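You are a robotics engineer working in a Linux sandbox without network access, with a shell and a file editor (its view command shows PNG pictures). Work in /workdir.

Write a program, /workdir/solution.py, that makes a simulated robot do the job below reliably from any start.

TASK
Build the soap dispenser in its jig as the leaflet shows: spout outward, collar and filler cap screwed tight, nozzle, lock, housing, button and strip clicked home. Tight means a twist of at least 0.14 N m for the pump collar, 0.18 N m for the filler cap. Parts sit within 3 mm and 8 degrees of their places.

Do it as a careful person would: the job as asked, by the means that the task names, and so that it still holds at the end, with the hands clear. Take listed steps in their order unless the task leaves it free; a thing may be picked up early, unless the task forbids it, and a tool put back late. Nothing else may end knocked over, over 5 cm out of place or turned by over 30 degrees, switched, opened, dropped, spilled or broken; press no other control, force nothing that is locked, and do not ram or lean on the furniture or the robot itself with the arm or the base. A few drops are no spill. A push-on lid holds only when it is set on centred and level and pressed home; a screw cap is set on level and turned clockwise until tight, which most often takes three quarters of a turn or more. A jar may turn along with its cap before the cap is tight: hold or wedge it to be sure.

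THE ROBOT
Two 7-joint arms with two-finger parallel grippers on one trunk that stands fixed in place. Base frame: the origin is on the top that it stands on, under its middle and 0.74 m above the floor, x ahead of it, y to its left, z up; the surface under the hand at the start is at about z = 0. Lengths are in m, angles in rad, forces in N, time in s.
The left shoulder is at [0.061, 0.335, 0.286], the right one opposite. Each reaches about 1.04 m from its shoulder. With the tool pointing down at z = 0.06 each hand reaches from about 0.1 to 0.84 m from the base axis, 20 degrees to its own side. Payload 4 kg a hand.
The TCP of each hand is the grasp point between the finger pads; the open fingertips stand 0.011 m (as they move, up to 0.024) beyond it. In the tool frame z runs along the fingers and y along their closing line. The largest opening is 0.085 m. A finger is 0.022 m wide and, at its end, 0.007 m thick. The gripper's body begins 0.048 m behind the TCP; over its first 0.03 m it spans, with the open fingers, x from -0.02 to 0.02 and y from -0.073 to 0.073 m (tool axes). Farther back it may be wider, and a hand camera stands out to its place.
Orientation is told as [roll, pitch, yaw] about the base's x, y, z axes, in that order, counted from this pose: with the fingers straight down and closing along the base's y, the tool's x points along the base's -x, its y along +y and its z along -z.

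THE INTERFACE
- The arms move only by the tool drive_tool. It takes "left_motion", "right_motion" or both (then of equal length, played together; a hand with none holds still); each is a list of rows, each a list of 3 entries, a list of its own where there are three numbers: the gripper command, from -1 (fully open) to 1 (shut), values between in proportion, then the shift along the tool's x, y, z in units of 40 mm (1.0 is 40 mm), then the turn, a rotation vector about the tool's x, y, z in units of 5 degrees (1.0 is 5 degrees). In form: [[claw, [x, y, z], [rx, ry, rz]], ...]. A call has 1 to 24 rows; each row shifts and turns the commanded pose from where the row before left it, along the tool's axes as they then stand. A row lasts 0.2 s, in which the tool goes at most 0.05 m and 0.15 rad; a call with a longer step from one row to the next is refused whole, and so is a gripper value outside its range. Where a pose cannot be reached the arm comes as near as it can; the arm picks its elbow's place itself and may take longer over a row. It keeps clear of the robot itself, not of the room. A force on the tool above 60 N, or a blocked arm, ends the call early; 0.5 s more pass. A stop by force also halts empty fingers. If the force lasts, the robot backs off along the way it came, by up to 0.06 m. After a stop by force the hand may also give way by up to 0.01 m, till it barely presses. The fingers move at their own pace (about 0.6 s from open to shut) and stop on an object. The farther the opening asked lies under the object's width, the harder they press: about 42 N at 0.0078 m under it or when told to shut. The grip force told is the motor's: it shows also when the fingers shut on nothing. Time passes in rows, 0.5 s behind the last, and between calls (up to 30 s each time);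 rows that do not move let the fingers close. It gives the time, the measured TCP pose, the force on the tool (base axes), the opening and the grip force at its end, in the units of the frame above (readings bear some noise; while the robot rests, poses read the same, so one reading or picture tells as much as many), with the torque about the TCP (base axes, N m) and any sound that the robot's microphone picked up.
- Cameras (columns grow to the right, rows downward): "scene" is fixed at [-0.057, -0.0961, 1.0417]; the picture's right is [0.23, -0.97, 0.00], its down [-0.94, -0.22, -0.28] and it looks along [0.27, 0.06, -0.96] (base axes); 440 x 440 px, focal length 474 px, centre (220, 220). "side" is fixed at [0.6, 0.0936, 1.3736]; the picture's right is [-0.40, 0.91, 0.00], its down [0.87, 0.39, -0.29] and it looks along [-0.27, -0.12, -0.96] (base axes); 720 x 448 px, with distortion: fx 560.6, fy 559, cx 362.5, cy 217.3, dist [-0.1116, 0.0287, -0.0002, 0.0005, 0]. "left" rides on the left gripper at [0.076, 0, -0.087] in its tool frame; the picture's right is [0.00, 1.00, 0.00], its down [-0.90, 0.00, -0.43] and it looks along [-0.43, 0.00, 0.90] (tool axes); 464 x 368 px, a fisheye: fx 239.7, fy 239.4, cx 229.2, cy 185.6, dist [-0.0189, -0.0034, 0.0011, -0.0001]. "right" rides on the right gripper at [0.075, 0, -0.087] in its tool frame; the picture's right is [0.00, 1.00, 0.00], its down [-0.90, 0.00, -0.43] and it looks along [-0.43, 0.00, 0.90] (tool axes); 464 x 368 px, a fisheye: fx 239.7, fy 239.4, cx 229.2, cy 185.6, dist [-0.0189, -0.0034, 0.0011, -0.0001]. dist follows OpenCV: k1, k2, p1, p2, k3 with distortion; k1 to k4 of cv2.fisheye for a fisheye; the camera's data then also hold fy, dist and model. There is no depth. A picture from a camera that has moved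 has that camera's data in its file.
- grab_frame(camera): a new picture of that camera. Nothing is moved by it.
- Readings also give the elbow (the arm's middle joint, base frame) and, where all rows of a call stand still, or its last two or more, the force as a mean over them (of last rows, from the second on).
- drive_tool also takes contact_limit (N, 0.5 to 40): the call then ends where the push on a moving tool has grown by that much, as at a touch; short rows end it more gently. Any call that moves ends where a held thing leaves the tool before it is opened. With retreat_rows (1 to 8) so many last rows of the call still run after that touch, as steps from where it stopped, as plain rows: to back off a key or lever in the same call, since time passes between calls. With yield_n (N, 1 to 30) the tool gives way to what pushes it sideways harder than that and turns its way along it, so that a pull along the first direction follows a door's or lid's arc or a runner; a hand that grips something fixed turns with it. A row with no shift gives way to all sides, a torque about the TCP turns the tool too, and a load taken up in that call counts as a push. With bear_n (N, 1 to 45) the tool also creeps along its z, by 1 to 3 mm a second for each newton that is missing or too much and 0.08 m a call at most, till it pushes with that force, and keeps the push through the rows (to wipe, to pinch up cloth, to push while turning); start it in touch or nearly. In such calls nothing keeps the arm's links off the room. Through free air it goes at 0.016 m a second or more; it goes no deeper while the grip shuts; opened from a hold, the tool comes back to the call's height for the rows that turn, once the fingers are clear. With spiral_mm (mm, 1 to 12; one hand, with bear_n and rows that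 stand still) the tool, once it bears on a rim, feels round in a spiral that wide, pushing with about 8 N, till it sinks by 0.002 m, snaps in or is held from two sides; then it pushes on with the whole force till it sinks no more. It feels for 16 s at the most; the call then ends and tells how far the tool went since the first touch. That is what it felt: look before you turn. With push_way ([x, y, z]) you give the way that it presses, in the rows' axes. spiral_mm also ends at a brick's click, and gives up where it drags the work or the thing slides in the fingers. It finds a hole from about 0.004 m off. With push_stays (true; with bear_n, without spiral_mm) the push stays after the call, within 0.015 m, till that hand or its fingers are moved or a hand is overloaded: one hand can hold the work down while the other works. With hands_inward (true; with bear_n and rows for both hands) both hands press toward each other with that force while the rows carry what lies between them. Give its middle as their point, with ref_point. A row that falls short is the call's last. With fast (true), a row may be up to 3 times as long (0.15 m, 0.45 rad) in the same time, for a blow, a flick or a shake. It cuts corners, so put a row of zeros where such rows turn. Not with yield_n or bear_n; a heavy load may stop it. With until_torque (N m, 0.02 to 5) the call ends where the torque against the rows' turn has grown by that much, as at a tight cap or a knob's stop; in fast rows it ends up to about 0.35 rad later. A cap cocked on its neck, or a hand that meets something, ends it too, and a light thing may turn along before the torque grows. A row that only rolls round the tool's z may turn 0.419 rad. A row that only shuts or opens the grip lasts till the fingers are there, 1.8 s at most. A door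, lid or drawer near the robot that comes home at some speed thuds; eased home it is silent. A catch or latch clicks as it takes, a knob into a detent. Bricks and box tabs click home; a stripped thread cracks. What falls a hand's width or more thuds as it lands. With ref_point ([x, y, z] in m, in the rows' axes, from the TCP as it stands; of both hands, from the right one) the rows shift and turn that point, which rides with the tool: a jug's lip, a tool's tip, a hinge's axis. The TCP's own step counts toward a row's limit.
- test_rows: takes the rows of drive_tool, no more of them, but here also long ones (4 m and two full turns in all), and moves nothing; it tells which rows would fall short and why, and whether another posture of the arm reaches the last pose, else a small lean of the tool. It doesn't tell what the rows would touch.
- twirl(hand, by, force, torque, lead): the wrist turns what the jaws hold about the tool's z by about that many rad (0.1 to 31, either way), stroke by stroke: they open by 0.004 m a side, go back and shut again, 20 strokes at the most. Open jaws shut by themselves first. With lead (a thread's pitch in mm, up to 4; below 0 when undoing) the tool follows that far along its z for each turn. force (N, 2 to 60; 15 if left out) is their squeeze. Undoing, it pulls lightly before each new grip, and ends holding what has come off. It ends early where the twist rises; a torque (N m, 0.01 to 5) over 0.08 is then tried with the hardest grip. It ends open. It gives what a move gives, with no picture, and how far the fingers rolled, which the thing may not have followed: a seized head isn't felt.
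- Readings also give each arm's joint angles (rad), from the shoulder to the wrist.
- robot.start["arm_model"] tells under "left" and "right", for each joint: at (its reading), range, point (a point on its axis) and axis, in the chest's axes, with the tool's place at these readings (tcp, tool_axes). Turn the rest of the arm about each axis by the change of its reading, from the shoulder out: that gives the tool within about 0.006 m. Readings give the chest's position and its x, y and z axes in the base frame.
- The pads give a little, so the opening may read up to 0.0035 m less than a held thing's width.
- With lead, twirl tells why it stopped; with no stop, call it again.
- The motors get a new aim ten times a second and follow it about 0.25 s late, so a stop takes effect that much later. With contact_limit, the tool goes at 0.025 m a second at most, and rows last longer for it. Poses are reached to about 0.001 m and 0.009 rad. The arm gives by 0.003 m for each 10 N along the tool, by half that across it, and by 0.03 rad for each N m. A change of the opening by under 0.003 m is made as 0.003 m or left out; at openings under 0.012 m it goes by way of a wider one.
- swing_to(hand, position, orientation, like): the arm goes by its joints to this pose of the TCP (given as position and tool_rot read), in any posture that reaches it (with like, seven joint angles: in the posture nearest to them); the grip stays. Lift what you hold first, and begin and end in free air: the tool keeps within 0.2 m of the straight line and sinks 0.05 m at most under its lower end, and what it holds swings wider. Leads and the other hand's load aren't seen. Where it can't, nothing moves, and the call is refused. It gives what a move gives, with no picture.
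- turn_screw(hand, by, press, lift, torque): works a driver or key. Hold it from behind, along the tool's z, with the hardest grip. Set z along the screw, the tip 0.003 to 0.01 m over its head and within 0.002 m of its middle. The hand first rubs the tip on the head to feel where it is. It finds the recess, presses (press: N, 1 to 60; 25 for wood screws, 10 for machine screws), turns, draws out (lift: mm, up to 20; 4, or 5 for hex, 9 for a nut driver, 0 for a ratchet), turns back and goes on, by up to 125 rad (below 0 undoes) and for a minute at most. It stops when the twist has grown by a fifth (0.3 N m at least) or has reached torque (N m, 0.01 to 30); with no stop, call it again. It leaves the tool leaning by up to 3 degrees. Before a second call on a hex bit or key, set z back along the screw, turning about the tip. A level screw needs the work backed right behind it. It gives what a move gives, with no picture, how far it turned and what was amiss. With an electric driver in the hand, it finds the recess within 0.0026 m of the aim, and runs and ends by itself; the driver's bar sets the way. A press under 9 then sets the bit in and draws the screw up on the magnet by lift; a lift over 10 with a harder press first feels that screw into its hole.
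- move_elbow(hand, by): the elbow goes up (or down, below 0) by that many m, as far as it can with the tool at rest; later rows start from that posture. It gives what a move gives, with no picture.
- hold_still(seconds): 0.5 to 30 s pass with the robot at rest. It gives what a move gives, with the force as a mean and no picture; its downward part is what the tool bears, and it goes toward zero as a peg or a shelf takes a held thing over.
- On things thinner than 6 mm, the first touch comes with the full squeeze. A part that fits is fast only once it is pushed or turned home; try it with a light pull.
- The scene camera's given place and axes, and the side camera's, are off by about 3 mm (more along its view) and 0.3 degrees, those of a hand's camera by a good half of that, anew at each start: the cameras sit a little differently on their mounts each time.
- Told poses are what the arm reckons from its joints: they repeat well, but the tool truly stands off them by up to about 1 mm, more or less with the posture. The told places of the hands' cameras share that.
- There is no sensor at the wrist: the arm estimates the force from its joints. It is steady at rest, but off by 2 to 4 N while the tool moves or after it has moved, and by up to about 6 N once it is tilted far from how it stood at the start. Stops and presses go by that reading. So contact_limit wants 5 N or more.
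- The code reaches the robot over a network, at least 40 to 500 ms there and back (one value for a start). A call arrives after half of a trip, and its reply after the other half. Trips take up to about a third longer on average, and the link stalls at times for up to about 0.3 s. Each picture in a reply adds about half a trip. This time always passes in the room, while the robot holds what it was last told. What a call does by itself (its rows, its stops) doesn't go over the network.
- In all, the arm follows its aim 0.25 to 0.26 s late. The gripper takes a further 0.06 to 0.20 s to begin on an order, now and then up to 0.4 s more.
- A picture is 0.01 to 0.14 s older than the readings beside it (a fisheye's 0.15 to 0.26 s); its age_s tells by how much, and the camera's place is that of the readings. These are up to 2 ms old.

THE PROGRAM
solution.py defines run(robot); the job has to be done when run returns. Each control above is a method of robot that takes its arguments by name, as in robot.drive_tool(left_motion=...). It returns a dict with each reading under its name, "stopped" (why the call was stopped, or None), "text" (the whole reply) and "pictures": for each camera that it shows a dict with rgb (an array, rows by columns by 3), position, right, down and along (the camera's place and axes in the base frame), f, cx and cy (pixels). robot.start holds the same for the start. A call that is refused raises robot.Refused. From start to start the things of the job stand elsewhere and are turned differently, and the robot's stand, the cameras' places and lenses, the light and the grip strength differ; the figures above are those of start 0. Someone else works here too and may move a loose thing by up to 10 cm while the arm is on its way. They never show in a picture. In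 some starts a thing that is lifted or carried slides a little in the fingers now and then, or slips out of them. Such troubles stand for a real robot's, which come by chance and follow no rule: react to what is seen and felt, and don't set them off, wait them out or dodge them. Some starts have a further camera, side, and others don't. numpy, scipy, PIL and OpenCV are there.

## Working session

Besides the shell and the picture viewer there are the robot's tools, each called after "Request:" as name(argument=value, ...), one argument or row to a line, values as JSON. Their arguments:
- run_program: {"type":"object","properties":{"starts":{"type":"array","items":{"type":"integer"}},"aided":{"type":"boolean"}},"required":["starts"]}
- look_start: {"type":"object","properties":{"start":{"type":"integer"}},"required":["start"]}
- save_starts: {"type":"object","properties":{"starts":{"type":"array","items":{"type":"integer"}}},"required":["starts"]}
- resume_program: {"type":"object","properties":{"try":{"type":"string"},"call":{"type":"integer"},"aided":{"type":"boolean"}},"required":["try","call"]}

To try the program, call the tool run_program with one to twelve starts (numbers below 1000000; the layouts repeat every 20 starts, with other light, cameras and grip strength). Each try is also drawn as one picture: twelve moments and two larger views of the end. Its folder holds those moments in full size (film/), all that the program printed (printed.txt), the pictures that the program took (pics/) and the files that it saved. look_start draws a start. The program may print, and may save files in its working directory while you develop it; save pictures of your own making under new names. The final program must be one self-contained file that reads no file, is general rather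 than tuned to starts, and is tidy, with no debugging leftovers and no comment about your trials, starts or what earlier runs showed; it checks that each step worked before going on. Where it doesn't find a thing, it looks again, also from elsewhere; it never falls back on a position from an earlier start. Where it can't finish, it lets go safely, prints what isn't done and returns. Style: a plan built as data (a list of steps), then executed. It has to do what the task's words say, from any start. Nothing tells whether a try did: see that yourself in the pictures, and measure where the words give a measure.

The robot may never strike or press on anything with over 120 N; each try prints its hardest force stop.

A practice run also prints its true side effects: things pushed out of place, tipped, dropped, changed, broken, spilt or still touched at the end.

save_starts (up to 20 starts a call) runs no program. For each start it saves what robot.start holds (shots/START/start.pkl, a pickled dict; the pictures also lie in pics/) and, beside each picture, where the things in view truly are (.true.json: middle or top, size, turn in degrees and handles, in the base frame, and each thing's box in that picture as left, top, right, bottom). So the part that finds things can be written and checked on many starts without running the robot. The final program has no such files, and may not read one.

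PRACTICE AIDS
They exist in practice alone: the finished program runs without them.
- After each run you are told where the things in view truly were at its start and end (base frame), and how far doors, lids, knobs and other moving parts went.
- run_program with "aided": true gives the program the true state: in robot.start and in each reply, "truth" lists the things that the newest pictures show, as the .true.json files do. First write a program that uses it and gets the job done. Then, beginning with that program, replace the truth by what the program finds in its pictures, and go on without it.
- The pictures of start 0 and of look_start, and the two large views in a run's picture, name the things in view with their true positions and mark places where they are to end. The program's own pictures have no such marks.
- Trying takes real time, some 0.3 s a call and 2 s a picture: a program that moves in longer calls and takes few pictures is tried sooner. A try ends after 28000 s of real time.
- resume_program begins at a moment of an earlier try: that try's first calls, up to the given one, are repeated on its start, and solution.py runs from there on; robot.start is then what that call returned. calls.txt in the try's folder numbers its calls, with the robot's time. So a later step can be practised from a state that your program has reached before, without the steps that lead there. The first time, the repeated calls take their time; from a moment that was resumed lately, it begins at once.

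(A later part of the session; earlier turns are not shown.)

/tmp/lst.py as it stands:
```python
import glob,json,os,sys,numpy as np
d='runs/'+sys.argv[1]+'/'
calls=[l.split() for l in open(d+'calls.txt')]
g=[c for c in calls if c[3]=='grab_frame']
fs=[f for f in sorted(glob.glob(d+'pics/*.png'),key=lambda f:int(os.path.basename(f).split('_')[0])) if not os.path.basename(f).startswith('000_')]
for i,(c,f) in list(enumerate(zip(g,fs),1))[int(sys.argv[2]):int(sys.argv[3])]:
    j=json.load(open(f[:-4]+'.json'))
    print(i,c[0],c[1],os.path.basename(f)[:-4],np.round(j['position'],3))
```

```bash
cd /workdir; cat src/l_work.py src/m_plan.py; cat src/e_camera.py
```

```text
# ---------------------------------------------------------------- fitting the parts

CLICK_FORCE = 30.0
TWIST = 0.33
NUDGES = np.array([(0, 0, 0), (0, 1, 0), (0, -1, 0), (1, 0, 0), (-1, 0, 0),
                   (1, 1.5, 0), (-1, -1.5, 0), (1, -1.5, 0), (-1, 1.5, 0), (0, 2.8, 0), (0, -2.8, 0)]) * MM
ATTEMPTS = 15


class Step:
    """One part and how it is fastened; lengths in mm.

    at: its underside's place on the plate; meets: the height above that at which it can first touch;
    free: the height down to which it goes without force; host: the part that takes it;
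    feel: the push, in N, that shows that it is held up; spread: how far the jaws open to let it go;
    lead: its thread's pitch.
    """

    def __init__(self, part, how, at, meets, free, host=None, feel=11.0, spread=12, lead=0.0):
        self.part, self.how, self.host, self.feel, self.lead = part, how, host, feel, lead
        self.seat = Pose(np.array(at) * MM)
        self.meets, self.free, self.spread = meets * MM, free * MM, spread * MM


class Worker:
    """Carries out the steps."""

    def __init__(self, robot):
        self.rig, self.bench = Rig(robot), Bench()
        self.mover = Mover(self.rig, self.bench)
        self.scout, self.planner = Scout(self.mover), Planner(self.mover)
        self.regrips = []

    def persist(self, what, action, *arguments):
        """Tries an action till it works; each new attempt begins with free hands."""
        for attempt in range(ATTEMPTS):
            try:
                if attempt:
                    self.free_hands()
                action(*arguments)
                return True
            except Trouble as trouble:
                print(f"{what}: {trouble}")
                log('TROUBLE', what, trouble)
        return False

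    def free_hands(self):
        """Lifts the hands clear, and sets down what they hold."""
        for arm in self.rig.arms.values():
            arm.rest()
            arm.aim = arm.pose
            if arm.load and not arm.holds:
                self.abandon(arm, 0.0)
            elif arm.holds and not arm.load:
                arm.jaws(arm.width + 0.012)
            self.mover.rise(arm, 0.13 - arm.aim.p[2])
            if arm.load:
                self.set_aside(arm)

    def set_aside(self, arm):
        """Sets a load down on a roomy spot or, if there is none, gently on whatever lies below it."""
        for lean in (righting(arm.load, 0.0) or 0.0, *LEANS):
            hold = setting_down(arm.load, lean)[0]
            goal = hold and self.planner.landing(Traveller.of(arm), hold)[1]
            if goal:
                self.put(arm, goal)
                return
        self.lower(arm, arm.aim, -arm.aim.p[2], 3.5)
        self.abandon(arm, 0.08)

    def abandon(self, arm, rise):
        """Opens the hand and notes where its load is to be looked for."""
        self.bench.drop(arm.load.part, (arm.pose @ arm.load.pose)(arm.load.part.shape.middle))
        self.let_go(arm, arm.load.width + 0.012, rise)

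    def withdraw(self):
        self.free_hands()
        for hand in SIDES:
            self.mover.park(hand)

    def fit(self, step):
        """Brings a part into its seat and fastens it, and then looks whether it is there."""
        if step.part not in self.bench.seated:
            arm = self.fetch(step)
            if arm:
                home = self.insert(arm, step, self.line_up(arm, step))
                getattr(self, step.how)(arm, step, home)
            self.bench.seated[step.part] = step.seat
        self.scout.confirm(step)
        self.planner.tried.clear()

    def fetch(self, step):
        """The arm that holds a part ready for its seat, after standing it up or freeing it if need be.

        None if the part has fallen into its seat and needs no fastening.
        """
        bench, scout, planner = self.bench, self.scout, self.planner
        for _ in range(8):
            scout.find(step.part)
            if step.how == "leave" and bench.lies_in(step):
                del bench.loose[step.part]
                return None
            seat = bench.plate @ step.seat
            rough = planner.choose(step.part, seat, SIDES)
            if rough is None:
                there = scout.review(scout.nearer_arm(bench.loose[step.part].p), step.part)
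                if there and planner.choose(step.part, seat, SIDES) is None:
                    self.drag(step.part)
                raise Trouble("the fingers could not get at it")
            arm = self.mover.take(rough.hand)
            if not scout.inspect(arm, rough.load.part, rough.tool.yaw) or step.part not in bench.loose:
                continue
            grip = planner.choose(step.part, seat, [arm.hand])
            if grip is None or grip.load.part is not rough.load.part or bench.lies_in(step) and step.how == "leave":
                planner.tried.append((arm.hand, rough.tool))
                continue
            self.pick(self.mover.take(arm.hand), grip)
            if grip.landing is None:
                return arm
            self.put(arm, grip.landing)
        raise Trouble("it could not be made ready")

    def pick(self, arm, grip):
        bench, part, width = self.bench, grip.load.part, grip.load.width
        log('pick', part.name, arm.hand, 'moving' if grip.landing else '', grip.tool.p, grip.tool.yaw / DEG, 180 - grip.tool.tilt / DEG, grip.opening, width)
        self.planner.tried.append((arm.hand, grip.tool))
        arm.jaws(grip.opening)
        clear = max(0.04, HEADROOM + 0.004 - lowest(grip.tool, width)[0])
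        self.mover.travel(arm, self.mover.over(arm, grip.tool, clear))
        arm.go(grip.tool, step=0.005, contact_limit=10)
        arm.jaws(max(0.0, width - (min(part.squeeze, 0.0034) if grip.landing else part.squeeze)))
        log('   width', arm.width, width, arm.reading('gripper_force'), (arm.pose.p - grip.tool.p) / MM)
        load, support = Load(part, grip.load.pose.moved(arm.pose.inv()(grip.tool.p) * [1, 0, 1]), width), 1.0
        if arm.grips(width) and grip.landing is None:
            view = arm.look()
            load, support = in_hand(view, spun(view, bench, load), play(y=1.5), play(0.3, 0.5, 0.7))
            log('   held', (load.pose.p - grip.load.pose.p) / MM, 'sup', support, error(part, arm.pose @ load.pose))
        if not arm.grips(width) or support < 0.15:
            if arm.holds and not arm.grips(width) and part.mirrors:
                self.scout.refuted[part] = bench.loose[part].R[:, 2]
            self.let_go(arm, grip.opening, clear)
            raise Trouble("the fingers did not close on it as expected")
        del bench.loose[part]
        self.scout.refuted.pop(part, None)
        arm.load, arm.clicked = load, False
        self.mover.rise(arm, 0.02)

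    def drag(self, part):
        """Presses lightly on a part that is hemmed in and draws it into the open, if there is a way."""
        drag = self.planner.dragging(part)
        log('drag', part.name, drag and (drag.hand, np.round(drag.tool.p, 3), round(drag.tool.yaw / DEG), round(180 - drag.tool.tilt / DEG), np.round(drag.shift / MM)))
        if drag is None:
            return
        arm = self.mover.take(drag.hand)
        self.planner.tried.append((arm.hand, drag.tool))
        arm.jaws(0.0)
        self.mover.travel(arm, self.mover.over(arm, drag.tool, HEADROOM))
        arm.go(drag.tool.raised(0.005), step=0.005, contact_limit=10)
        arm.clicked = False
        self.lower(arm, drag.tool, -0.006, 6, stride=0.001)
        self.bench.loose[part] = self.bench.loose[part].moved(drag.shift)
        arm.go(arm.aim.moved(drag.shift), step=0.003, contact_limit=15)
        self.mover.rise(arm, HEADROOM)
        arm.jaws(FULL_OPENING)

    def put(self, arm, goal):
        """Lowers a load till the mat bears it, and lets go."""
        part, pose = arm.load.part, goal @ arm.load.pose
        self.planner.tried.append((arm.hand, goal))
        self.mover.travel(arm, goal.raised(LANDING_HEIGHT))
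        self.lower(arm, goal, -0.008, 3.5)
        self.ease(arm)
        self.bench.loose[part] = part.dropped(pose)
        self.let_go(arm, arm.width + 0.014, goal.p[2] + APPROACH - arm.aim.p[2])

    @staticmethod
    def ease(arm):
        """Takes the push off."""
        arm.go(Pose(arm.pose.p - UP * MM, arm.pose.R).at_least(arm.aim.p[2]), step=0.004)

    def let_go(self, arm, opening, rise):
        arm.load = None
        arm.jaws(opening)
        self.mover.rise(arm, rise)

    def line_up(self, arm, step):
        """Brings the part just over its seat, and gives the tool's pose at which it is home."""
        def seat_in(view):
            return self.scout.seat(view, step, [(step.part.shape, view.tool @ arm.load.pose)])

        view = self.scout.beside_jig(arm, self.bench.plate @ step.seat @ arm.load.pose.inv())
        seen, support = in_hand(view, spun(view, self.bench, arm.load), play(y=4), play(0.8, 0.5, 0.4))
        log('   beside', support, (seen.pose.p - arm.load.pose.p) / MM, error(step.part, arm.pose @ arm.load.pose))
        if support > 0.27 and length((seen.pose.p - arm.load.pose.p)[::2]) < 0.0015:
            arm.load.pose = arm.load.pose.towards(seen.pose, 0.6)
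        elif self.regrips.count(step) < 2:
            self.regrips.append(step)
            raise Trouble("it seems to have shifted in the fingers")
        seat = seat_in(view)
        self.mover.travel(arm, (seat @ arm.load.pose.inv()).raised(step.meets + 0.006))
        view = arm.look()
        arm.load = spun(view, self.bench, arm.load)
        again = seat_in(view)
        log('   again', (again.p - seat.p) / MM, 'pose', (arm.pose.p - arm.aim.p) / MM, error(step.part, arm.pose @ arm.load.pose))
        return seat.towards(again, 0.6) @ arm.load.pose.inv()

    @staticmethod
    def lower(arm, home, depth, most, stride=0.002, steady=False):
        """Lowers the aim step by step to a depth, till the push grows too much or a catch clicks; gives the height.

        A push bends the arm aside; if steady, the aim makes up for that.
        """
        idle, height = arm.force[2], arm.aim.p[2] - home.p[2]
        trace = []
        while height > depth + 1e-4 and arm.force[2] - idle < most and not arm.clicked:
            height = max(depth, height - stride)
            shift = np.clip((arm.aim.p - arm.pose.p) * [1, 1, 0], -0.004, 0.004)
            tilt = np.clip(turn_vector(arm.aim.R @ arm.pose.R.T) * [1, 1, 0], -0.04, 0.04)
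            arm.go(Pose(home.p + steady * shift + UP * height, rot_about(steady * tilt) @ home.R), step=0.001)
            trace.append('%.0f:%.1f[%.1f,%.1f](%.0f,%.0f,%.0f)' % (height / MM, *((arm.pose.p - home.p)[[2, 0, 1]] / MM), *arm.force))
            if steady and arm.pose.p[2] < home.p[2] - 0.002:
                break
        log('     ', ' '.join(trace), 'CLICK' * arm.clicked)
        return arm.pose.p[2] - home.p[2]

    def insert(self, arm, step, home):
        """Lowers the part into its seat; where it stands on a rim, it is tried a little to the side."""
        for nudge in NUDGES:
            aim = home.moved(nudge)
            arm.go(aim.raised(arm.aim.p[2] - aim.p[2]), step=0.001)
            height = self.lower(arm, aim, step.free - 0.003, step.feel, 0.002 + 0.001 * (step.feel > 8))
            if arm.clicked or height < min(step.free + 0.0025, step.meets - 0.0015):
                return aim
            arm.go(aim.raised(height + 0.003), step=0.004)
        raise Trouble("it does not go into its seat")

    def leave(self, arm, step, home):
        self.ease(arm)
        self.let_go(arm, step.part.width + step.spread, 0.04)

    def press(self, arm, home):
        """Pushes straight down from where the hand is till a catch clicks."""
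        self.lower(arm, Pose([*arm.pose.p[:2], home.p[2]], home.R), -0.022, CLICK_FORCE, steady=True)

    def click(self, arm, step, home):
        """Pushes the part home in the grip or, if it slides in the grip, with the fingertips."""
        self.press(arm, home)
        self.bench.drop(step.part, home.p)
        self.leave(arm, step, home)
        if not arm.clicked:
            opening = max(0.0, step.part.width - 0.028)
            top = Pose([*home.p[:2], step.seat.p[2] + step.part.shape.high[2] + tip_depth(opening)], home.R)
            arm.go(top.raised(step.meets + 0.01), step=0.01)
            arm.jaws(opening)
            self.press(arm, top)
            arm.go(top.raised(0.03), step=0.005)
        if not arm.clicked:
            raise Trouble("it does not click home")

    def twirl(self, arm, **how):
        reply = self.rig.call("twirl", hand=arm.hand, force=20, **how)
        arm.aim = arm.pose
        log('   twirl', reply.get('fingers rolled'), reply['stopped'], arm.pose.p, arm.width, arm.joints)
        return abs(reply["fingers rolled"]), "twist" in (reply["stopped"] or "")

    def screw(self, arm, step, home):
        """Turns the part till it is tight; one that jams early is cocked, and is undone again."""
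        load, arm.load, thread = arm.load, None, 2 * np.pi * step.free / MM / step.lead
        self.bench.drop(step.part, home.p)
        turned, tight = 0.0, False
        while not tight and turned < 2.5 * thread:
            more, tight = self.twirl(arm, by=24, torque=TWIST, lead=step.lead)
            turned += max(more, 1.0)
        if tight and turned < 0.6 * thread:
            self.twirl(arm, by=-turned - np.pi, lead=-step.lead)
            tight = False
        self.let_go(arm, load.width + step.spread, 0.04)
        if not tight:
            raise Trouble("it does not screw down tight")


# ---------------------------------------------------------------- the job

PLAN = [
    Step(SEAL, "leave", (0, 9.6, 14), meets=8, free=7, spread=3.1),
    Step(LOCK, "click", (0, -113.4, 14), meets=12.6, free=7),
    Step(NOZZLE, "click", (0, 112.8, 14), meets=9, free=5),
    Step(BODY, "leave", (0, 70.3, 14), meets=12.2, free=0),
    Step(VALVE, "leave", (0, 70.3, 19), meets=35, free=25, host=BODY),
    Step(SPRING, "leave", (0, 70.3, 22), meets=32, free=22, host=BODY, feel=6),
    Step(PISTON, "leave", (0, 70.3, 43), meets=11, free=0, host=BODY),
    Step(COLLAR, "screw", (0, 70.3, 43), meets=28, free=6, host=PISTON, lead=2.0),
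    Step(HOUSING, "click", (0, 70.3, 14), meets=25, free=2),
    Step(BUTTON, "click", (0, 70.3, 72.5), meets=11, free=1, host=PISTON),
    Step(TANK, "leave", (0, -32.4, 24), meets=13.4, free=0, feel=5),
    Step(STRIP, "click", (0, -9.8, 64), meets=4.3, free=1, host=TANK),
    Step(SIEVE, "leave", (0, -73.9, 66.3), meets=13, free=0, host=TANK),
    Step(CAP, "screw", (0, -73.9, 72.5), meets=15, free=5.5, host=TANK, lead=2.5),
]


def run(robot):
    worker = Worker(robot)
    todo = list(PLAN)
    if worker.persist("arms", worker.mover.draw_in) and worker.persist("jig", worker.scout.get_bearings):
        while todo and worker.persist(todo[0].part.name, worker.fit, todo[0]):
            todo.pop(0)
    worker.persist("hands", worker.withdraw)
    print("Not done: " + ", ".join(step.part.name for step in todo) if todo else "The dispenser is built.")


# ---------------------------------------------------------------- cameras and edge fitting

GREY = np.float32([0.22, 0.12])
EDGE_CONTRAST = 10.0


class View:
    """A picture of a hand's camera. Its mount is the correction of the camera's told place."""

    def __init__(self, picture, tool, opening, mount):
        self.image = picture["rgb"].astype(np.float32)
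        self.told = Pose(picture["position"], np.stack([picture[k] for k in ("right", "down", "along")], 1))
        self.focal = np.array([picture["f"], picture["fy"]])
        self.centre = np.array([picture["cx"], picture["cy"]])
        self.bend = np.r_[np.array(picture["dist"])[::-1], 1.0]
        self.size = np.array(self.image.shape[1::-1])
        self.tool, self.opening = tool, opening
        self.set_mount(mount)

    def set_mount(self, mount):
        self.pose = self.told @ mount
        hand = self.cover([(finger_shape(self.opening), self.tool)])
        lit = np.zeros_like(hand)
        cv2.circle(lit, tuple(self.centre.astype(int).tolist()), int(0.99 * self.focal[0]), 1, -1)
        self.open = cv2.erode(lit & ~hand, np.ones((5, 5), np.uint8), borderValue=0) > 0

    @cached_property
    def tone(self):
        """Red and blue against green, and brightness, in logarithms and as compared with the green mat."""
        red, green, blue = np.moveaxis(np.log(cv2.GaussianBlur(self.image, (0, 0), 0.7) + 12), 2, 0)
        tone = np.dstack([red - green, blue - green, (red + green + blue) / 3])
        mat = self.open & (tone[..., 0] < -0.1) & (tone[..., 1] < -0.03)
        return tone - np.median(tone[mat if mat.any() else self.open], 0)

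    @cached_property
    def marks(self):
        """From -1 where the mat shows to 1 where something else does; shadows do not count."""
        hue = self.tone[..., :2] / GREY
        mat = (length(hue) < 0.6)[..., None] * self.open[..., None] * np.float32([1, 1])
        local = cv2.blur(hue * mat, (41, 41)) / (cv2.blur(mat, (41, 41)) + 0.02)
        change = length(hue - local)
        full = np.maximum(length(1 - local), 0.8 * cv2.dilate(change, np.ones((5, 5), np.uint8)))
        marks = np.clip(4 * change / full - 1.9, -1, 1).astype(np.float32)
        return cv2.morphologyEx(marks, cv2.MORPH_CLOSE, np.ones((3, 3), np.uint8))

    def lens(self, points):
        """Pixels of points that are given in the camera's frame."""
        aside = np.hypot(points[..., 0], points[..., 1]) + 1e-12
        angle = np.arctan2(aside, points[..., 2]).clip(0, 1.7)
        scale = angle * np.polyval(self.bend, angle ** 2) / aside
        return self.centre + self.focal * points[..., :2] * scale[..., None]

    def project(self, points):
        return self.lens(self.pose.inv()(points))

    def ground(self, pixels, height=0.0):
        """Where the rays through pixels meet a level plane."""
        flat = (np.asarray(pixels, float) - self.centre) / self.focal
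        angle = bent = length(flat)
        for _ in range(4):
            angle = bent / np.polyval(self.bend, angle ** 2)
        rays = np.concatenate([unit(flat) * np.sin(angle)[..., None], np.cos(angle)[..., None]], -1) @ self.pose.R.T
        return self.pose.p + rays * ((height - self.pose.p[2]) / np.minimum(rays[..., 2:], -0.02))

    def mat_points(self, height=0.0):
        return self.ground(np.stack(np.meshgrid(*map(np.arange, self.size)), -1), height)

    def changes(self, before):
        """From -1 where an earlier view from the same place shows the same to 1 where it does not; shadows count 0."""
        old = cv2.remap(before.tone, before.project(self.mat_points(0.02)).astype(np.float32), None, cv2.INTER_LINEAR)
        near = np.ones((3, 3), np.uint8)
        more, less = np.maximum(self.tone - cv2.dilate(old, near), 0), np.maximum(cv2.erode(old, near) - self.tone, 0)
        change = np.max([length((more + less)[..., :2]) / 0.05, more[..., 2] / 0.06, less[..., 2] / 0.5], 0)
        return np.where(change > 1, 1, np.where(less[..., 2] > 0.05, 0, -1)).astype(np.float32)

    def lookup(self, picture, pixels):
        column, row = np.moveaxis(np.clip(np.round(pixels), 0, self.size - 1).astype(int), -1, 0)
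        return picture[row, column]

    def sees(self, points):
        return self.lookup(self.open, self.project(points))

    def cover(self, things):
        """The pixels that these shapes cover at their poses."""
        mask = np.zeros(self.image.shape[:2], np.uint8)
        for shape, pose in things:
            for face in shape.faces:
                points = self.pose.inv()(pose(face))
                if (points[:, 2] > 0).any():
                    cv2.fillPoly(mask, [np.round(self.lens(points) * 8).astype(np.int32)], 1, cv2.LINE_8, 3)
        return mask

    def patch(self, points, breaks, pose, border):
        """The outline of some convex clusters of points in a patch of its own, and the patch's first pixel."""
        pixels = self.project(pose(points))
        corner = np.floor(pixels.min(0)).astype(int) - border
        mask = np.zeros((np.ceil(pixels.max(0)).astype(int) + border + 1 - corner)[::-1], np.uint8)
        for hull in np.split(np.round((pixels - corner) * 8).astype(np.int32), breaks):
            cv2.fillConvexPoly(mask, cv2.convexHull(hull), 1, cv2.LINE_8, 3)
        return mask, corner

    def pixel_size(self, point):
        return length(point - self.pose.p) / self.focal[0]


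class Tracing:
    """The edges that a group of shapes should show in one view, kept in the group's frame."""

    def __init__(self, view, frame, members, others=(), spacing=3.0):
        self.view = view
        eye, found = view.pose.p, []
        placed = [(shape, frame @ pose) for shape, pose in members]
        for shape, pose in placed:
            points, ways = shape.edges(pose.inv()(eye), spacing * view.pixel_size(pose(shape.middle)))
            found.append((pose(points), ways @ pose.R.T))
        points, ways = np.vstack([f[0] for f in found]), np.vstack([f[1] for f in found])
        shown = view.sees(points)
        for shape, pose in placed + list(others):
            shown[shown] = ~shape.hides(pose.inv()(points[shown]), pose.inv()(eye))
        self.points, self.ways = frame.inv()(points[shown]), ways[shown] @ frame.R

    def contrast(self, seen_as, reach):
        """Each point's pixel, the edge's normal, and the contrast along it in steps of half a pixel."""
        pixels = self.view.lens(seen_as(self.points))
        along = unit(self.view.lens(seen_as(self.points + 1e-4 * self.ways)) - pixels)
        normal = along[:, ::-1] * [-1, 1]
        steps = np.arange(-2 * reach - 1, 2 * reach + 2)[None, :, None] / 2
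        colours = sum(cv2.remap(self.view.image, (pixels[:, None] + steps * normal[:, None] + k * along[:, None])
                                .astype(np.float32), None, cv2.INTER_CUBIC) for k in (-1, 0, 1)) / 3
        return pixels, normal, length(colours[:, 2:] - colours[:, :-2])

    def match(self, seen_as, reach):
        """The nearest clear edge for each point: its pixel, the normal, and a weight."""
        pixels, normal, contrast = self.contrast(seen_as, reach + 1)
        inner = contrast[:, 1:-1]
        offsets = np.arange(-2 * reach - 1, 2 * reach + 2) / 2
        merit = (inner >= contrast[:, 2:]) * (inner > contrast[:, :-2]) * inner / (1 + (1.5 * offsets / reach) ** 2)
        rows, best = np.arange(len(pixels)), merit.argmax(1)
        before, peak, after = (contrast[rows, best + k] for k in range(3))
        offset = offsets[best] + 0.5 * np.clip(0.5 * (before - after) / (before - 2 * peak + after - 1e-9), -1, 1)
        weight = (merit.max(1) > 0) * peak ** 2 / (peak ** 2 + EDGE_CONTRAST ** 2)
        return pixels + offset[:, None] * normal, normal, weight


@dataclass
class Fit:
    """The values found, the share of the expected edge points that the pictures bear out, and their number."""
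    values: np.ndarray
    support: float
    count: int


def edge_slopes(tracing, seen_as, values, normal):
    """The pixels at these values, and how far each value moves them along the normals."""
    def pixels(v):
        return tracing.view.lens(seen_as(v)(tracing.points))

    here = pixels(values)
    return here, np.stack([((pixels(values + step) - here) * normal).sum(1) * 1e5
                           for step in np.eye(len(values)) * 1e-5], 1)


def search_edges(tracing, seen_as, spans):
    """The values, within their spans round zero, at which the most edges meet contrast."""
    zero = np.zeros(len(spans))
    _, slopes = edge_slopes(tracing, seen_as, zero, tracing.contrast(seen_as(zero), 0)[1])
    travel = np.percentile(abs(slopes), 90, axis=0) * spans
    reach = int(min(40, travel.sum() + 2))
    contrast = tracing.contrast(seen_as(zero), reach)[2]
    crest = np.maximum(contrast - 0.7 * cv2.blur(contrast, (11, 1)), 0)
    merit = crest / (crest + 0.6 * EDGE_CONTRAST)
    axes = [np.linspace(-span, span, 2 * int(min(pixels, 14)) + 1) if pixels >= 1 else [0.0]
            for span, pixels in zip(spans, travel)]
    trials = np.array(list(product(*axes)))
    some = np.arange(0, len(merit), 1 + len(merit) // 300)
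    columns = np.clip(np.round(2 * (reach + trials @ slopes[some].T)), 0, 4 * reach).astype(int)
    return trials[merit[some, columns].sum(1).argmax()]


def fit_edges(tracings, spreads, values, reaches=(2, 2, 1)):
    """Least squares for values that place each tracing in its camera's frame; they are expected near zero."""
    stiffness = np.diag((0.6 / (np.array(spreads) + 1e-6)) ** 2)
    for reach in reaches:
        matches = [tracing.match(seen_as(values), reach) for tracing, seen_as in tracings]
        misses, slopes = [], []
        for (tracing, seen_as), (target, normal, _) in zip(tracings, matches):
            pixels, slope = edge_slopes(tracing, seen_as, values, normal)
            misses.append(((target - pixels) * normal).sum(1))
            slopes.append(slope)
        miss, slope = np.concatenate(misses), np.vstack(slopes)
        strength, change = np.concatenate([m[2] for m in matches]), np.zeros(len(values))
        for width in (1.0, 0.7, 0.5, 0.5):
            weight = strength / (1 + ((miss - slope @ change) / (width * reach ** 0.5)) ** 2)
            firmness = slope.T @ (slope * weight[:, None]) + stiffness
            change = np.linalg.solve(firmness, slope.T @ (weight * miss) - stiffness @ values)
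        values = values + change
    met = strength * np.exp(-((miss - slope @ change) / 0.9) ** 2)
    return Fit(values, met.mean(), len(met))


def settle(views, pose, members, spans, spreads, others=()):
    """Shapes that move together, moved from pose till their edges meet those in the views.

    The best match is sought within the spans; from there the pose gives way by about the spreads.
    """
    for search in (True, False) if spans.any() else (False,):
        tracings = [Tracing(view, pose, members, others) for view in views]
        pairs = [(t, lambda v, t=t, at=pose: t.view.pose.inv() @ at.changed(v)) for t in tracings if len(t.points) > 12]
        if not pairs:
            return pose, Fit(play(), 0.0, 0)
        if search:
            pose = pose.changed(search_edges(*max(pairs, key=lambda pair: len(pair[0].points)), spans))
    fit = fit_edges(pairs, spreads, play())
    return pose.changed(fit.values), fit
```

```bash
cd /workdir; cat src/h_find.py; python3 /tmp/lst.py 035_start626 16 100; cat runs/035_start626/printed.txt
```

```text
# ---------------------------------------------------------------- finding the jig and the leaflet

CELL = 0.004
MAP = np.stack(np.meshgrid(np.arange(-0.1, 1.1, CELL), np.arange(-0.7, 0.8, CELL), [0.0]), -1)[:, :, 0]


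def top_views(views, pictures, height):
    """The pictures laid on a level map; NaN where a camera does not see it."""
    pixels = [view.project(MAP + UP * height) for view in views]
    return np.array([np.where(view.lookup(view.open, at), view.lookup(picture, at), np.nan)
                     for view, picture, at in zip(views, pictures, pixels)], np.float32)


def best_match(chart, pattern, yaws):
    """The level pose at which a pattern, a function of x and y, agrees best with a map, and how well."""
    reach = 75
    cells = np.stack(np.meshgrid(*[np.arange(-reach, reach + 1) * CELL] * 2), -1)
    found = []
    for yaw in yaws:
        kernel = pattern(*np.moveaxis(cells @ rot_z(yaw)[:2, :2], -1, 0)).astype(np.float32)
        merit = cv2.filter2D(chart, -1, kernel / abs(kernel).sum(), borderType=cv2.BORDER_CONSTANT)
        found.append((merit.max(), Pose(MAP.reshape(-1, 3)[merit.argmax()], rot_z(yaw))))
    return max(found, key=first)


def find_jig(views):
    """The jig's wooden rim shows where it is."""
    def rim(x, y):
        out = np.maximum(abs(x) - 0.056, abs(y) - 0.15)
        return np.select([out < -0.022, out < 0, out < 0.016], [-0.5, 1, -0.5], 0)

    wood = [(view.tone[..., 0] > 0.2) & (view.tone[..., 1] < -0.04) for view in views]
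    layers = top_views(views, wood, 0.01)
    chart = np.nansum(2 * layers - 1, 0) / np.isfinite(layers).sum(0).clip(1)
    merit, pose = best_match(chart.astype(np.float32), rim, np.arange(-40, 41, 4) * DEG)
    if merit < 0.35:
        raise Trouble("the jig is not in sight")
    view = min(views, key=lambda v: length(v.pose.p - pose.p) - v.sees(pose(BOARD.points)).mean())
    return settle([view], pose, [(BOARD, Pose())], play(6, 6, yaw=3), play(3, 3, 1, yaw=3))[0]


def calibrate(views, board):
    """The camera's mount and the poses of board and plate, from views of the jig all round one wrist roll."""
    level = Pose(R=views[0].told.R.T @ views[0].tool.R)

    def remount(values):
        """A roll cannot tell a camera turned about the vertical from a turned jig, so that turn is left out."""
        return level @ Pose(values[:3], rot_about([*values[3:5], 0])) @ level.inv()

    def shifted(pose, tilt, values):
        return pose.changed(np.r_[values[:2], 0, tilt, values[2]])

    seen = [settle([view], board, [(BOARD, Pose())], play(9, 9, 5), play(3, 3, 3, yaw=1))[0] for view in views]
    board = plate = Pose(np.mean([pose.p for pose in seen], 0) * [1, 1, 0], seen[0].R)
    mount = Pose(np.mean([(board.p - pose.p) @ view.told.R for pose, view in zip(seen, views)], 0))
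    spreads = [0.003] * 3 + [0.005] * 2 + [0.003] * 2 + [0.003, 0.003, 0.01] * 2
    for _ in range(3):
        pairs = []
        for view in views:
            view.set_mount(mount)
            pairs += [(Tracing(view, board, [(BOARD, Pose())], [(PLATE, plate)]),
                       lambda v, eye=view.pose: (eye @ remount(v)).inv() @ shifted(board, v[5:7], v[7:10])),
                      (Tracing(view, plate, [(PLATE, Pose())], [(BOARD, board)]),
                       lambda v, eye=view.pose: (eye @ remount(v)).inv() @ shifted(plate, v[5:7], v[10:]))]
        fit = fit_edges(pairs, spreads, np.zeros(13), (3, 2, 1))
        mount = mount @ remount(fit.values)
        board, plate = shifted(board, (0, 0), fit.values[7:10]), shifted(plate, (0, 0), fit.values[10:])
    if fit.support < 0.3:
        raise Trouble("the jig does not look as it should")
    log('calib', mount.p/MM, turn_vector(mount.R)*1000, 'sup', fit.support, 'tilt', fit.values[5:7]*1000, board.p/MM, (plate.p-board.p)/MM, board.yaw/DEG, plate.yaw/DEG)
    return mount, board, plate


def find_leaflet(views, board):
    """The leaflet is the large thing that covers the mat in every view."""
    def foot(x, y):
        out = np.maximum(-x, abs(y) - 0.21)
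        return np.select([x > 0.12, out < -0.03, out < 0, out < 0.016], [0, 0.3, 1, -1], 0)

    layers = top_views(views, [view.marks for view in views], 0.0)
    chart = np.where(np.isfinite(layers).any(0), np.nan_to_num(layers, nan=1.0).min(0), 0)
    x, y, _ = np.moveaxis(board.inv()(MAP), -1, 0)
    chart[(x > 0.375) | (y < OWN_SIDE[0]) | (y > OWN_SIDE[1])] = 0
    merit, pose = best_match(chart.astype(np.float32), foot, np.arange(-45, 46, 3) * DEG)
    if merit < 0.4:
        return None
    front = [view for view in views if (pose @ LEAFLET_FACE.pose).inv()(view.pose.p)[2] > 0.05]
    return settle(front, pose, [(Shape(LEAFLET_FACE), Pose())], play(8, 12, yaw=2.3), play(10, 10, yaw=3))[0]


# ---------------------------------------------------------------- telling the loose parts by outline and colour

BORDER = 4
FLANGE_FLANKS = np.array(list(product([*range(-11, -5), *range(6, 12)], [0], range(27, 32)))) * MM
GONE, MATCH, LONE_MATCH = 0.24, 0.4, 0.55


def window(picture, corner, shape):
    """A patch of a picture, with zeros where it juts out."""
    shift = np.float32([[1, 0, -corner[0]], [0, 1, -corner[1]]])
    return cv2.warpAffine(picture, shift, tuple(shape[1::-1]), flags=cv2.INTER_NEAREST)


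def colour_miss(part, tones):
    """How far the better half of some pixels lies from a part's colour."""
    hue = np.percentile(length(tones[:, :2] - part.tone[:2]), 40) / (0.07 + 0.3 * length(part.tone[:2]))
    return 0.1 * hue ** 2 + min(0.2, (0.15 if part.mirrors else 0.5) * (np.median(tones[:, 2]) - part.tone[2]) ** 2)


def colour_fits(part, tones):
    return np.percentile(length(tones[:, :2] - part.tone[:2]), 10) < 0.1 + 0.3 * length(part.tone[:2])


class Spotter:
    """Looks for parts in one view, in the pixels that nothing known accounts for.

    On the jig a part shows only against an earlier view from the same place.
    """

    def __init__(self, view, bench, before=None):
        self.view, self.bench = view, bench
        x, y, _ = np.moveaxis(bench.board.inv()(view.mat_points()), -1, 0)
        red, blue = view.tone[..., 0], view.tone[..., 1]
        line = (y < OWN_SIDE[0] + 0.04) & (blue < -0.08) & (red > 0) & (red < -0.95 * blue)
        self.marks = view.marks * (view.open & (x < 0.375) & (y < OWN_SIDE[1]))
        self.strike(line.astype(np.uint8))
        fixed = self.strike(view.cover(bench.fixtures()))
        if before:
            self.marks[fixed] = (view.changes(before) * view.open)[fixed]

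    def strike(self, mask):
        struck = cv2.dilate(mask, np.ones((3, 3), np.uint8)) > 0
        self.marks[struck & (self.marks > 0)] = 0
        return struck

    def strike_parts(self, placed):
        self.strike(self.view.cover([(part.shape, pose) for part, pose in placed]))

    def filling(self, part, pose):
        """The marked less the unmarked area within a part's outline."""
        mask, corner = self.view.patch(part.outline(pose), part.shape.breaks, pose, 0)
        return window(self.marks, corner, mask.shape)[mask > 0].sum() * self.view.pixel_size(pose.p) ** 2

    def match(self, part, pose, reach):
        """How well a part's outline fits within so many pixels of a pose, where, and how much of it is in sight."""
        view, middle = self.view, pose(part.shape.middle)
        way = view.pose.p - middle
        if length(way[:2]) > 1.2 * way[2] or not view.sees(middle):
            return 0.0, pose, 0.0
        mask, corner = view.patch(part.outline(pose), part.shape.breaks, pose, BORDER)
        rim = cv2.dilate(mask, cv2.getStructuringElement(cv2.MORPH_ELLIPSE, (7, 7))) - mask
        kernel = np.float32(mask / mask.sum() - rim / rim.sum()) / 2
        field = window(self.marks, corner - reach, np.add(mask.shape, 2 * reach))
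        _, merit, _, at = cv2.minMaxLoc(cv2.matchTemplate(field, kernel, cv2.TM_CCORR))
        shift = np.array(at) - reach
        marks = window(self.marks, corner + shift, mask.shape)
        shown = (mask > 0) & (marks > 0)
        if shown.any():
            merit -= colour_miss(part, window(view.tone, corner + shift, mask.shape)[shown])
        there = view.ground(view.project(middle) + shift, middle[2])
        return merit, pose.moved(there - middle), (marks[mask + rim > 0] != 0).mean()

    def patches(self, slant):
        """The marked patches on our side of the line, as middle pixel, extent in pixels, area and tones."""
        view = self.view
        solid = cv2.morphologyEx(np.uint8(self.marks > 0), cv2.MORPH_OPEN, np.ones((2, 2), np.uint8))
        count, labels, stats, centres = cv2.connectedComponentsWithStats(solid)
        for k in range(1, count):
            spot = view.ground(centres[k], 0.012)
            area, way = stats[k, cv2.CC_STAT_AREA] * view.pixel_size(spot) ** 2, view.pose.p - spot
            if area > 7e-5 and length(way[:2]) < slant * way[2] and self.bench.owns(spot):
                yield centres[k], stats[k, 2:4].max(), area, view.tone[labels == k]

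    def guesses(self, parts, slant):
        """For each patch, the best pose of each part that it could be."""
        for (pixel, extent, area, tones), part in product(self.patches(slant), parts):
            size = np.sort(part.shape.size)
            if area > 0.3 * size[0] * size[1] and colour_fits(part, tones):
                reach = 2 + int(max(0, extent - size[2] / self.view.pixel_size(self.view.ground(pixel, 0.012))) / 2)
                for rest in part.rests:
                    yield part, self.best_turn(part, rest, pixel, min(reach, 30))

    def best_turn(self, part, rest, pixel, reach):
        spot = self.view.ground(pixel, rest(part.shape.middle)[2]) * [1, 1, 0]

        def tried(yaw):
            return *self.match(part, Pose(spot, rot_z(yaw)) @ rest, reach), yaw

        ways = part.ways if rest is part.rests[0] else 1
        if ways == 0:
            return tried(0.0)[1]
        best = max(map(tried, np.arange(0, 360 / ways, 15) * DEG), key=first)
        return max([best] + [tried(best[3] + turn * DEG) for turn in (-5, 5)], key=first)[1]


def verdict(spotters, part, pose):
    """How well the views that show the place bear out a part there; NaN if none shows it."""
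    merits, _, shares = zip(*[spotter.match(part, pose, 2) for spotter in spotters])
    weights = [(share > 0.6) * share ** 4 / s.view.pixel_size(pose.p) ** 2 for share, s in zip(shares, spotters)]
    return np.average(merits / np.maximum(shares, 0.6), weights=weights) if any(weights) else np.nan


def share_out(guesses):
    """At most one place for each part and one part for each place, with the highest merit in all."""
    places, best = [], {}
    for merit, part, pose in sorted(guesses, key=lambda guess: -guess[0]):
        middle = pose(part.shape.middle) * [1, 1, 0]
        near = [k for k, (spot, radius) in enumerate(places) if length(spot - middle) < radius]
        if not near:
            places.append((middle, 0.006 + np.median(part.shape.size) / 2))
        best.setdefault((KIT.index(part), near[0] if near else len(places) - 1), (merit, pose))
    merits = np.zeros((len(KIT), len(places)))
    for pair, (merit, _) in best.items():
        merits[pair] = merit
    return [(KIT[pair[0]], best[pair][1]) for pair in zip(*linear_sum_assignment(-merits)) if pair in best]


def take_stock(bench, spotters):
    """Forgets the parts that the views show to be gone, and looks for those whose places are not known."""
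    for part, pose in list(bench.loose.items()):
        if verdict(spotters, part, pose) < GONE:
            bench.lose(part)
    known, least = list(bench.loose.items()), MATCH if len(spotters) > 2 else LONE_MATCH
    for slant in (0.6, 1.2):
        for spotter in spotters:
            spotter.strike_parts(known)
        guesses = [(verdict(spotters, part, pose) * 0.6 ** bench.doubts(part, pose(part.shape.middle)), part, pose)
                   for spotter in spotters for part, pose in spotter.guesses(bench.missing(), slant)
                   if bench.owns(pose.p)]
        known = share_out([guess for guess in guesses if guess[0] > least])
        for part, pose in known:
            bench.note(part, pose)
    for spotter in spotters:
        spotter.strike_parts(known)


def leftovers(bench, spotters, part):
    """The places of patches that nothing accounts for and that could be a part, the likeliest first."""
    size, found, places = np.sort(part.shape.size), [], []
    for spotter in spotters:
        for pixel, _, area, tones in spotter.patches(1.0):
            place = spotter.view.ground(pixel, 0.015)
            if area > 0.2 * size[0] * size[1] and colour_fits(part, tones):
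                miss = colour_miss(part, tones) + 0.1 * abs(np.log(area / size[1] / size[2]))
                found.append((miss + 0.3 * bench.doubts(part, place), place))
    for _, place in sorted(found, key=first):
        if all(length(place - other) > 0.04 for other in places):
            places.append(place)
    return places


def close_fits(view, bench, part):
    """A loose part's exact pose from a close view, for each of its rests and ends, with the merits, best first."""
    others, spotter = bench.things(but=part), Spotter(view, bench)
    pixel = view.project(bench.loose[part](part.shape.middle))
    found = []
    for rest in part.rests:
        lying = rest is not part.rests[0]
        rough = spotter.best_turn(part, rest, pixel, 9)
        leeway = play(3, 3, yaw=(lying or part.ways > 0) * min(20, 0.006 / length(part.shape.size[:2]) / DEG))
        for turn in (0.0, np.pi) if lying or part.ways == 1 else (0.0,):
            middle = Pose(rough(part.shape.middle))
            shown = Pose(R=rot_z(turn)) @ middle.inv() @ rough
            there, fit = settle([view], middle, [(part.shape, shown)], leeway, leeway, others)
            merit, pose, share = spotter.match(part, there @ shown, 1)
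            if part.mirrors and lying:
                merit, pose, share = max((spotter.match(part, there.changed(play(yaw=nudge)) @ shown, 4)
                                          for nudge in range(-12, 13, 2)), key=first)
                flanks = view.lookup(spotter.marks, view.project(pose(FLANGE_FLANKS))).mean()
                found.append((1.6 * merit / max(share, 0.6) + 0.3 * flanks, pose))
            else:
                found.append((fit.support + merit / max(share, 0.6), there @ shown))
    return sorted(found, key=lambda trial: -trial[0])


# ---------------------------------------------------------------- a part that may lie any way up

def headings(part, level):
    """The yaws at which a part looks different, when its axis is upright or is not."""
    return np.arange(0, 360 / (part.ways or 360) if level else 360, 20) * DEG


def climb(merit, middle, moves):
    """The best pose that steps of these sizes, and then smaller ones, lead to."""
    best = merit(middle)
    for scale in (1, 0.5, 0.25):
        for _ in range(4):
            last = middle
            for move in np.diag(moves * scale)[moves > 0]:
                for trial in (middle.changed(move), middle.changed(-move)):
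                    if (value := merit(trial)) > best:
                        best, middle = value, trial
                        break
            if middle is last:
                break
    return best, middle


class Locator:
    """Finds a part's pose in views from several sides, by its outline and then by its edges.

    A part lies on the mat or the plate on a stable side, or it is propped; it neither floats nor sinks in.
    """

    def __init__(self, spotters, bench, part):
        self.spotters, self.part, self.others = spotters, part, bench.things(but=part)
        self.props, self.room = Room(bench.blocks(but=part)), Room(bench.blocks(but=part) + [MAT])
        self.skin, self.centred = part.shape.skin, Pose(-part.shape.middle)
        self.views, self.plate = [spotter.view for spotter in spotters], Room(PLATE.blocks(bench.plate))

    def misfit(self, pose, room):
        return max(0.0, abs(room.gap(pose(self.skin))) - 0.0015)

    def outline_merit(self, pose):
        return (np.mean([spotter.filling(self.part, pose) for spotter in self.spotters])
                - 0.3 * self.misfit(pose, self.room) * np.median(self.part.shape.size))

    def lowered(self, middle):
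        for _ in range(5):
            middle = middle.raised(-self.room.gap((middle @ self.centred)(self.skin)))
        return middle

    def by_edges(self, frame, lie, spreads):
        for _ in range(2):
            frame, fit = settle(self.views, frame, [(self.part.shape, lie)], play(), spreads, self.others)
        return fit, frame @ lie

    def flat(self, spot):
        """For each stable side, the fits with the ends either way round."""
        for rest in self.part.sides:
            def merit(frame):
                return self.outline_merit(frame @ rest)

            yaws = headings(self.part, np.sin(rest.tilt) < 0.1)
            _, best = max((climb(merit, Pose(spot * [1, 1, 0], rot_z(yaw)), play(4, 4)) for yaw in yaws), key=first)
            for turn in (0, 180) if yaws[-1] > np.pi else (0,):
                _, frame = climb(merit, best.changed(play(yaw=turn)), play(3, 3, yaw=10))
                yield 0.0, *self.by_edges(frame, rest, play(3, 3, yaw=8))

    def on_plate(self, spot):
        """Fits on the plate, against which an outline shows badly, so that each heading is tried by the edges."""
        for rest in self.part.sides:
            for yaw in headings(self.part, np.sin(rest.tilt) < 0.1):
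                frame = Pose([*spot[:2], PLATE_TOP], rot_z(yaw))
                frame, _ = settle(self.views, frame, [(self.part.shape, rest)], play(8, 8, yaw=10), play(3, 3, yaw=8),
                                  self.others)
                yield 0.0, *self.by_edges(frame, rest, play(3, 3, yaw=8))

    def propped(self, spot):
        """Fits at any tilt, with the doubt that they raise."""
        def merit(middle):
            return self.outline_merit(middle @ self.centred)

        part, turning, found = self.part, float(self.part.ways > 0), []
        above, spins = spot + UP * part.shape.size.max() / 2, np.arange(0, 360 / (part.ways or 360), 45) * DEG
        trials = [max((self.lowered(Pose(above, rot_z(yaw) @ rot_x(tilt * DEG) @ rot_z(spin)))
                       for yaw in headings(part, tilt % 180 == 0)), key=merit)
                  for tilt in range(0, 181, 30) for spin in (spins if tilt % 180 else [0.0])]
        for _, middle in sorted((climb(merit, trial, play(4, 4, 4, 12, 12, 12 * turning))
                                 for trial in sorted(trials, key=merit)[-14:]), key=first, reverse=True)[:8]:
            for flip in (play(), play(roll=180), play(pitch=180), play(yaw=180))[:4 if turning else 2]:
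                pose = middle.changed(flip) @ self.centred
                if self.misfit(pose, self.props) < 0.004 and all(
                        pose.angle_to(other) > 8 * DEG or length(pose.p - other.p) > 0.003 for other in found):
                    fit, pose = self.by_edges(middle.changed(flip), self.centred, play(3, 3, 3, 8, 8, 8 * turning))
                    found.append(pose)
                    yield 0.08 + 40 * max(0.0, self.misfit(pose, self.props) - self.misfit(pose, self.room)), fit, pose

    def fits(self, place):
        """The poses that the part may have near a place, with their merits, best first."""
        size = self.part.shape.size
        spots = place * [1, 1, 0] + lattice((-0.03, 0.03), (-0.03, 0.03), (0.006, 0.1), 0.004)
        votes = sum(s.view.lookup(cv2.blur(s.marks, (int(np.median(size) / s.view.pixel_size(place)),) * 2),
                                  s.view.project(spots)) for s in self.spotters)
        spot = spots[np.argmax(votes - 10 * length(spots - place))]
        found, over_plate = list(self.flat(spot)), self.plate.gap(np.array([[*spot[:2], PLATE_TOP]])) < 0.001
        if over_plate:
            found += self.on_plate(spot)
        if self.props.gap(np.array([spot, spot * [1, 1, 0]])) < 0.7 * size.max() + 0.005:
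            found += self.propped(spot)
        count = np.mean([fit.count for _, fit, _ in found]) + 1

        def merit(doubt, fit, pose):
            edges = 0.25 + (fit.support - 0.25) * fit.count / count - 40 * self.misfit(pose, self.room) - doubt
            outline = np.nan_to_num(verdict(self.spotters, self.part, pose))
            return edges + (max(outline, edges - 0.1) if over_plate else outline)

        return sorted(((merit(*trial), self.part.tidied(trial[2])) for trial in found), key=first, reverse=True)
17 71 154.7 089_right [0.267 0.055 0.248]
18 74 165.6 093_right [ 0.267 -0.095  0.247]
19 77 174.6 097_right [ 0.178 -0.237  0.278]
20 105 214.5 128_right [ 0.372 -0.095  0.199]
21 119 231.4 144_right [ 0.374 -0.096  0.198]
22 126 239.1 151_right [ 0.41  -0.036  0.119]
23 133 244.2 159_right [0.359 0.027 0.154]
24 139 248.5 165_right [0.267 0.065 0.147]
25 153 261.9 180_right [0.267 0.055 0.247]
26 156 272.8 184_right [ 0.267 -0.095  0.248]
27 160 281.1 188_right [0.27  0.179 0.197]
28 189 338.2 221_left [0.31  0.176 0.2  ]
29 196 345.8 228_left [0.311 0.107 0.136]
30 204 359.1 237_left [0.317 0.182 0.248]
31 209 376.3 242_right [0.26  0.246 0.184]
32 214 386.4 248_right [0.372 0.181 0.183]
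33 219 400.9 254_right [0.233 0.143 0.184]
34 246 459.3 283_right [0.333 0.004 0.184]
35 251 469.3 288_right [ 0.446 -0.061  0.183]
36 256 479.3 294_right [ 0.333 -0.126  0.183]
37 264 499.0 303_right [0.377 0.013 0.134]
38 276 514.5 315_right [ 0.362 -0.176  0.248]
39 280 525.8 320_right [ 0.379 -0.133  0.184]
40 285 535.7 325_right [ 0.492 -0.198  0.184]
41 290 545.8 330_right [ 0.379 -0.263  0.184]
42 319 601.9 361_left [ 0.333 -0.164  0.185]
43 324 612.0 366_left [ 0.445 -0.099  0.186]
44 329 620.8 372_left [ 0.37  -0.024  0.185]
45 356 679.0 400_left [0.293 0.116 0.185]
46 361 689.1 406_left [0.405 0.181 0.185]
47 366 699.1 411_left [0.292 0.246 0.185]
48 374 717.2 419_left [0.372 0.118 0.136]
49 381 724.4 427_left [ 0.355 -0.17   0.169]
50 387 728.5 433_left [ 0.266 -0.211  0.17 ]
51 469 837.2 517_right [ 0.272 -0.141  0.247]
52 474 845.5 523_right [0.267 0.055 0.248]
53 477 856.4 526_right [ 0.267 -0.095  0.247]
54 481 871.0 530_right [ 0.229 -0.108  0.183]
55 486 880.7 535_right [ 0.341 -0.173  0.183]
56 491 890.3 541_right [ 0.228 -0.238  0.184]
57 497 908.2 547_right [0.266 0.055 0.247]
58 500 919.1 550_right [ 0.266 -0.095  0.248]
59 505 931.8 555_right [0.266 0.055 0.248]
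60 508 942.7 559_right [ 0.266 -0.095  0.247]
61 512 957.0 563_right [ 0.23  -0.082  0.183]
62 517 966.5 568_right [ 0.342 -0.146  0.184]
63 522 976.1 573_right [ 0.229 -0.211  0.183]
64 528 993.9 580_right [0.266 0.055 0.247]
65 531 1004.8 583_right [ 0.267 -0.096  0.247]
66 535 1019.1 587_right [ 0.23  -0.076  0.184]
67 540 1028.7 592_right [ 0.343 -0.141  0.184]
68 545 1038.3 597_right [ 0.229 -0.206  0.183]
69 574 1095.2 627_right [0.333 0.006 0.184]
70 579 1105.2 633_right [ 0.445 -0.06   0.183]
71 584 1115.2 638_right [ 0.333 -0.125  0.183]
72 610 1167.5 665_right [ 0.333 -0.015  0.184]
73 615 1177.6 670_right [ 0.445 -0.079  0.183]
74 620 1187.7 675_right [ 0.332 -0.144  0.183]
75 628 1209.1 683_right [ 0.341 -0.009  0.134]
76 635 1214.5 690_right [ 0.355 -0.103  0.167]
77 641 1218.6 696_right [ 0.268 -0.065  0.167]
78 708 1296.2 765_right [ 0.333 -0.035  0.181]
79 713 1306.2 770_right [ 0.446 -0.1    0.184]
80 718 1316.1 775_right [ 0.332 -0.165  0.183]
81 726 1335.2 783_right [ 0.398 -0.033  0.134]
82 733 1340.3 790_right [ 0.356 -0.106  0.167]
83 739 1344.6 796_right [ 0.268 -0.067  0.166]
84 808 1428.8 866_right [ 0.313 -0.175  0.184]
85 813 1438.8 872_right [ 0.426 -0.24   0.184]
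86 818 1448.9 877_right [ 0.313 -0.305  0.184]
87 826 1468.3 885_right [ 0.353 -0.168  0.134]
88 833 1473.3 892_right [ 0.356 -0.11   0.167]
89 839 1477.5 898_right [ 0.268 -0.067  0.167]
90 910 1567.7 970_left [ 0.333 -0.123  0.185]
91 915 1577.8 975_left [ 0.445 -0.058  0.185]
92 920 1586.3 980_left [0.37  0.017 0.185]
93 928 1605.1 989_left [ 0.366 -0.135  0.136]
94 935 1610.0 996_left [ 0.355 -0.177  0.169]
95 941 1614.1 1002_left [ 0.267 -0.219  0.169]
96 1004 1699.3 1066_right [ 0.271 -0.145  0.248]
97 1009 1707.6 1071_right [0.267 0.056 0.247]
98 1012 1718.5 1074_right [ 0.267 -0.095  0.247]
99 1016 1733.1 1078_right [ 0.229 -0.108  0.183]
100 1021 1742.8 1083_right [ 0.341 -0.172  0.184]
tank seal: the fingers did not close on it as expected
lock barrel: it slipped in the fingers
lock barrel: it slipped in the fingers
lock barrel: it does not click home
lock barrel: it does not go into its seat
lock barrel: it does not go into its seat
lock barrel: it does not go into its seat
lock barrel: it does not click home
lock barrel: it does not click home
lock barrel: the fingers did not close on it as expected
lock barrel: the fingers did not close on it as expected
lock barrel: it does not go into its seat
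lock barrel: it does not click home
lock barrel: the fingers did not close on it as expected
lock barrel: the fingers did not close on it as expected
lock barrel: the fingers did not close on it as expected
Not done: lock barrel, soap nozzle, pump body, check valve, pump spring, blue piston, pump collar, pump housing, push button, soap tank, front strip, filler sieve, filler cap
```

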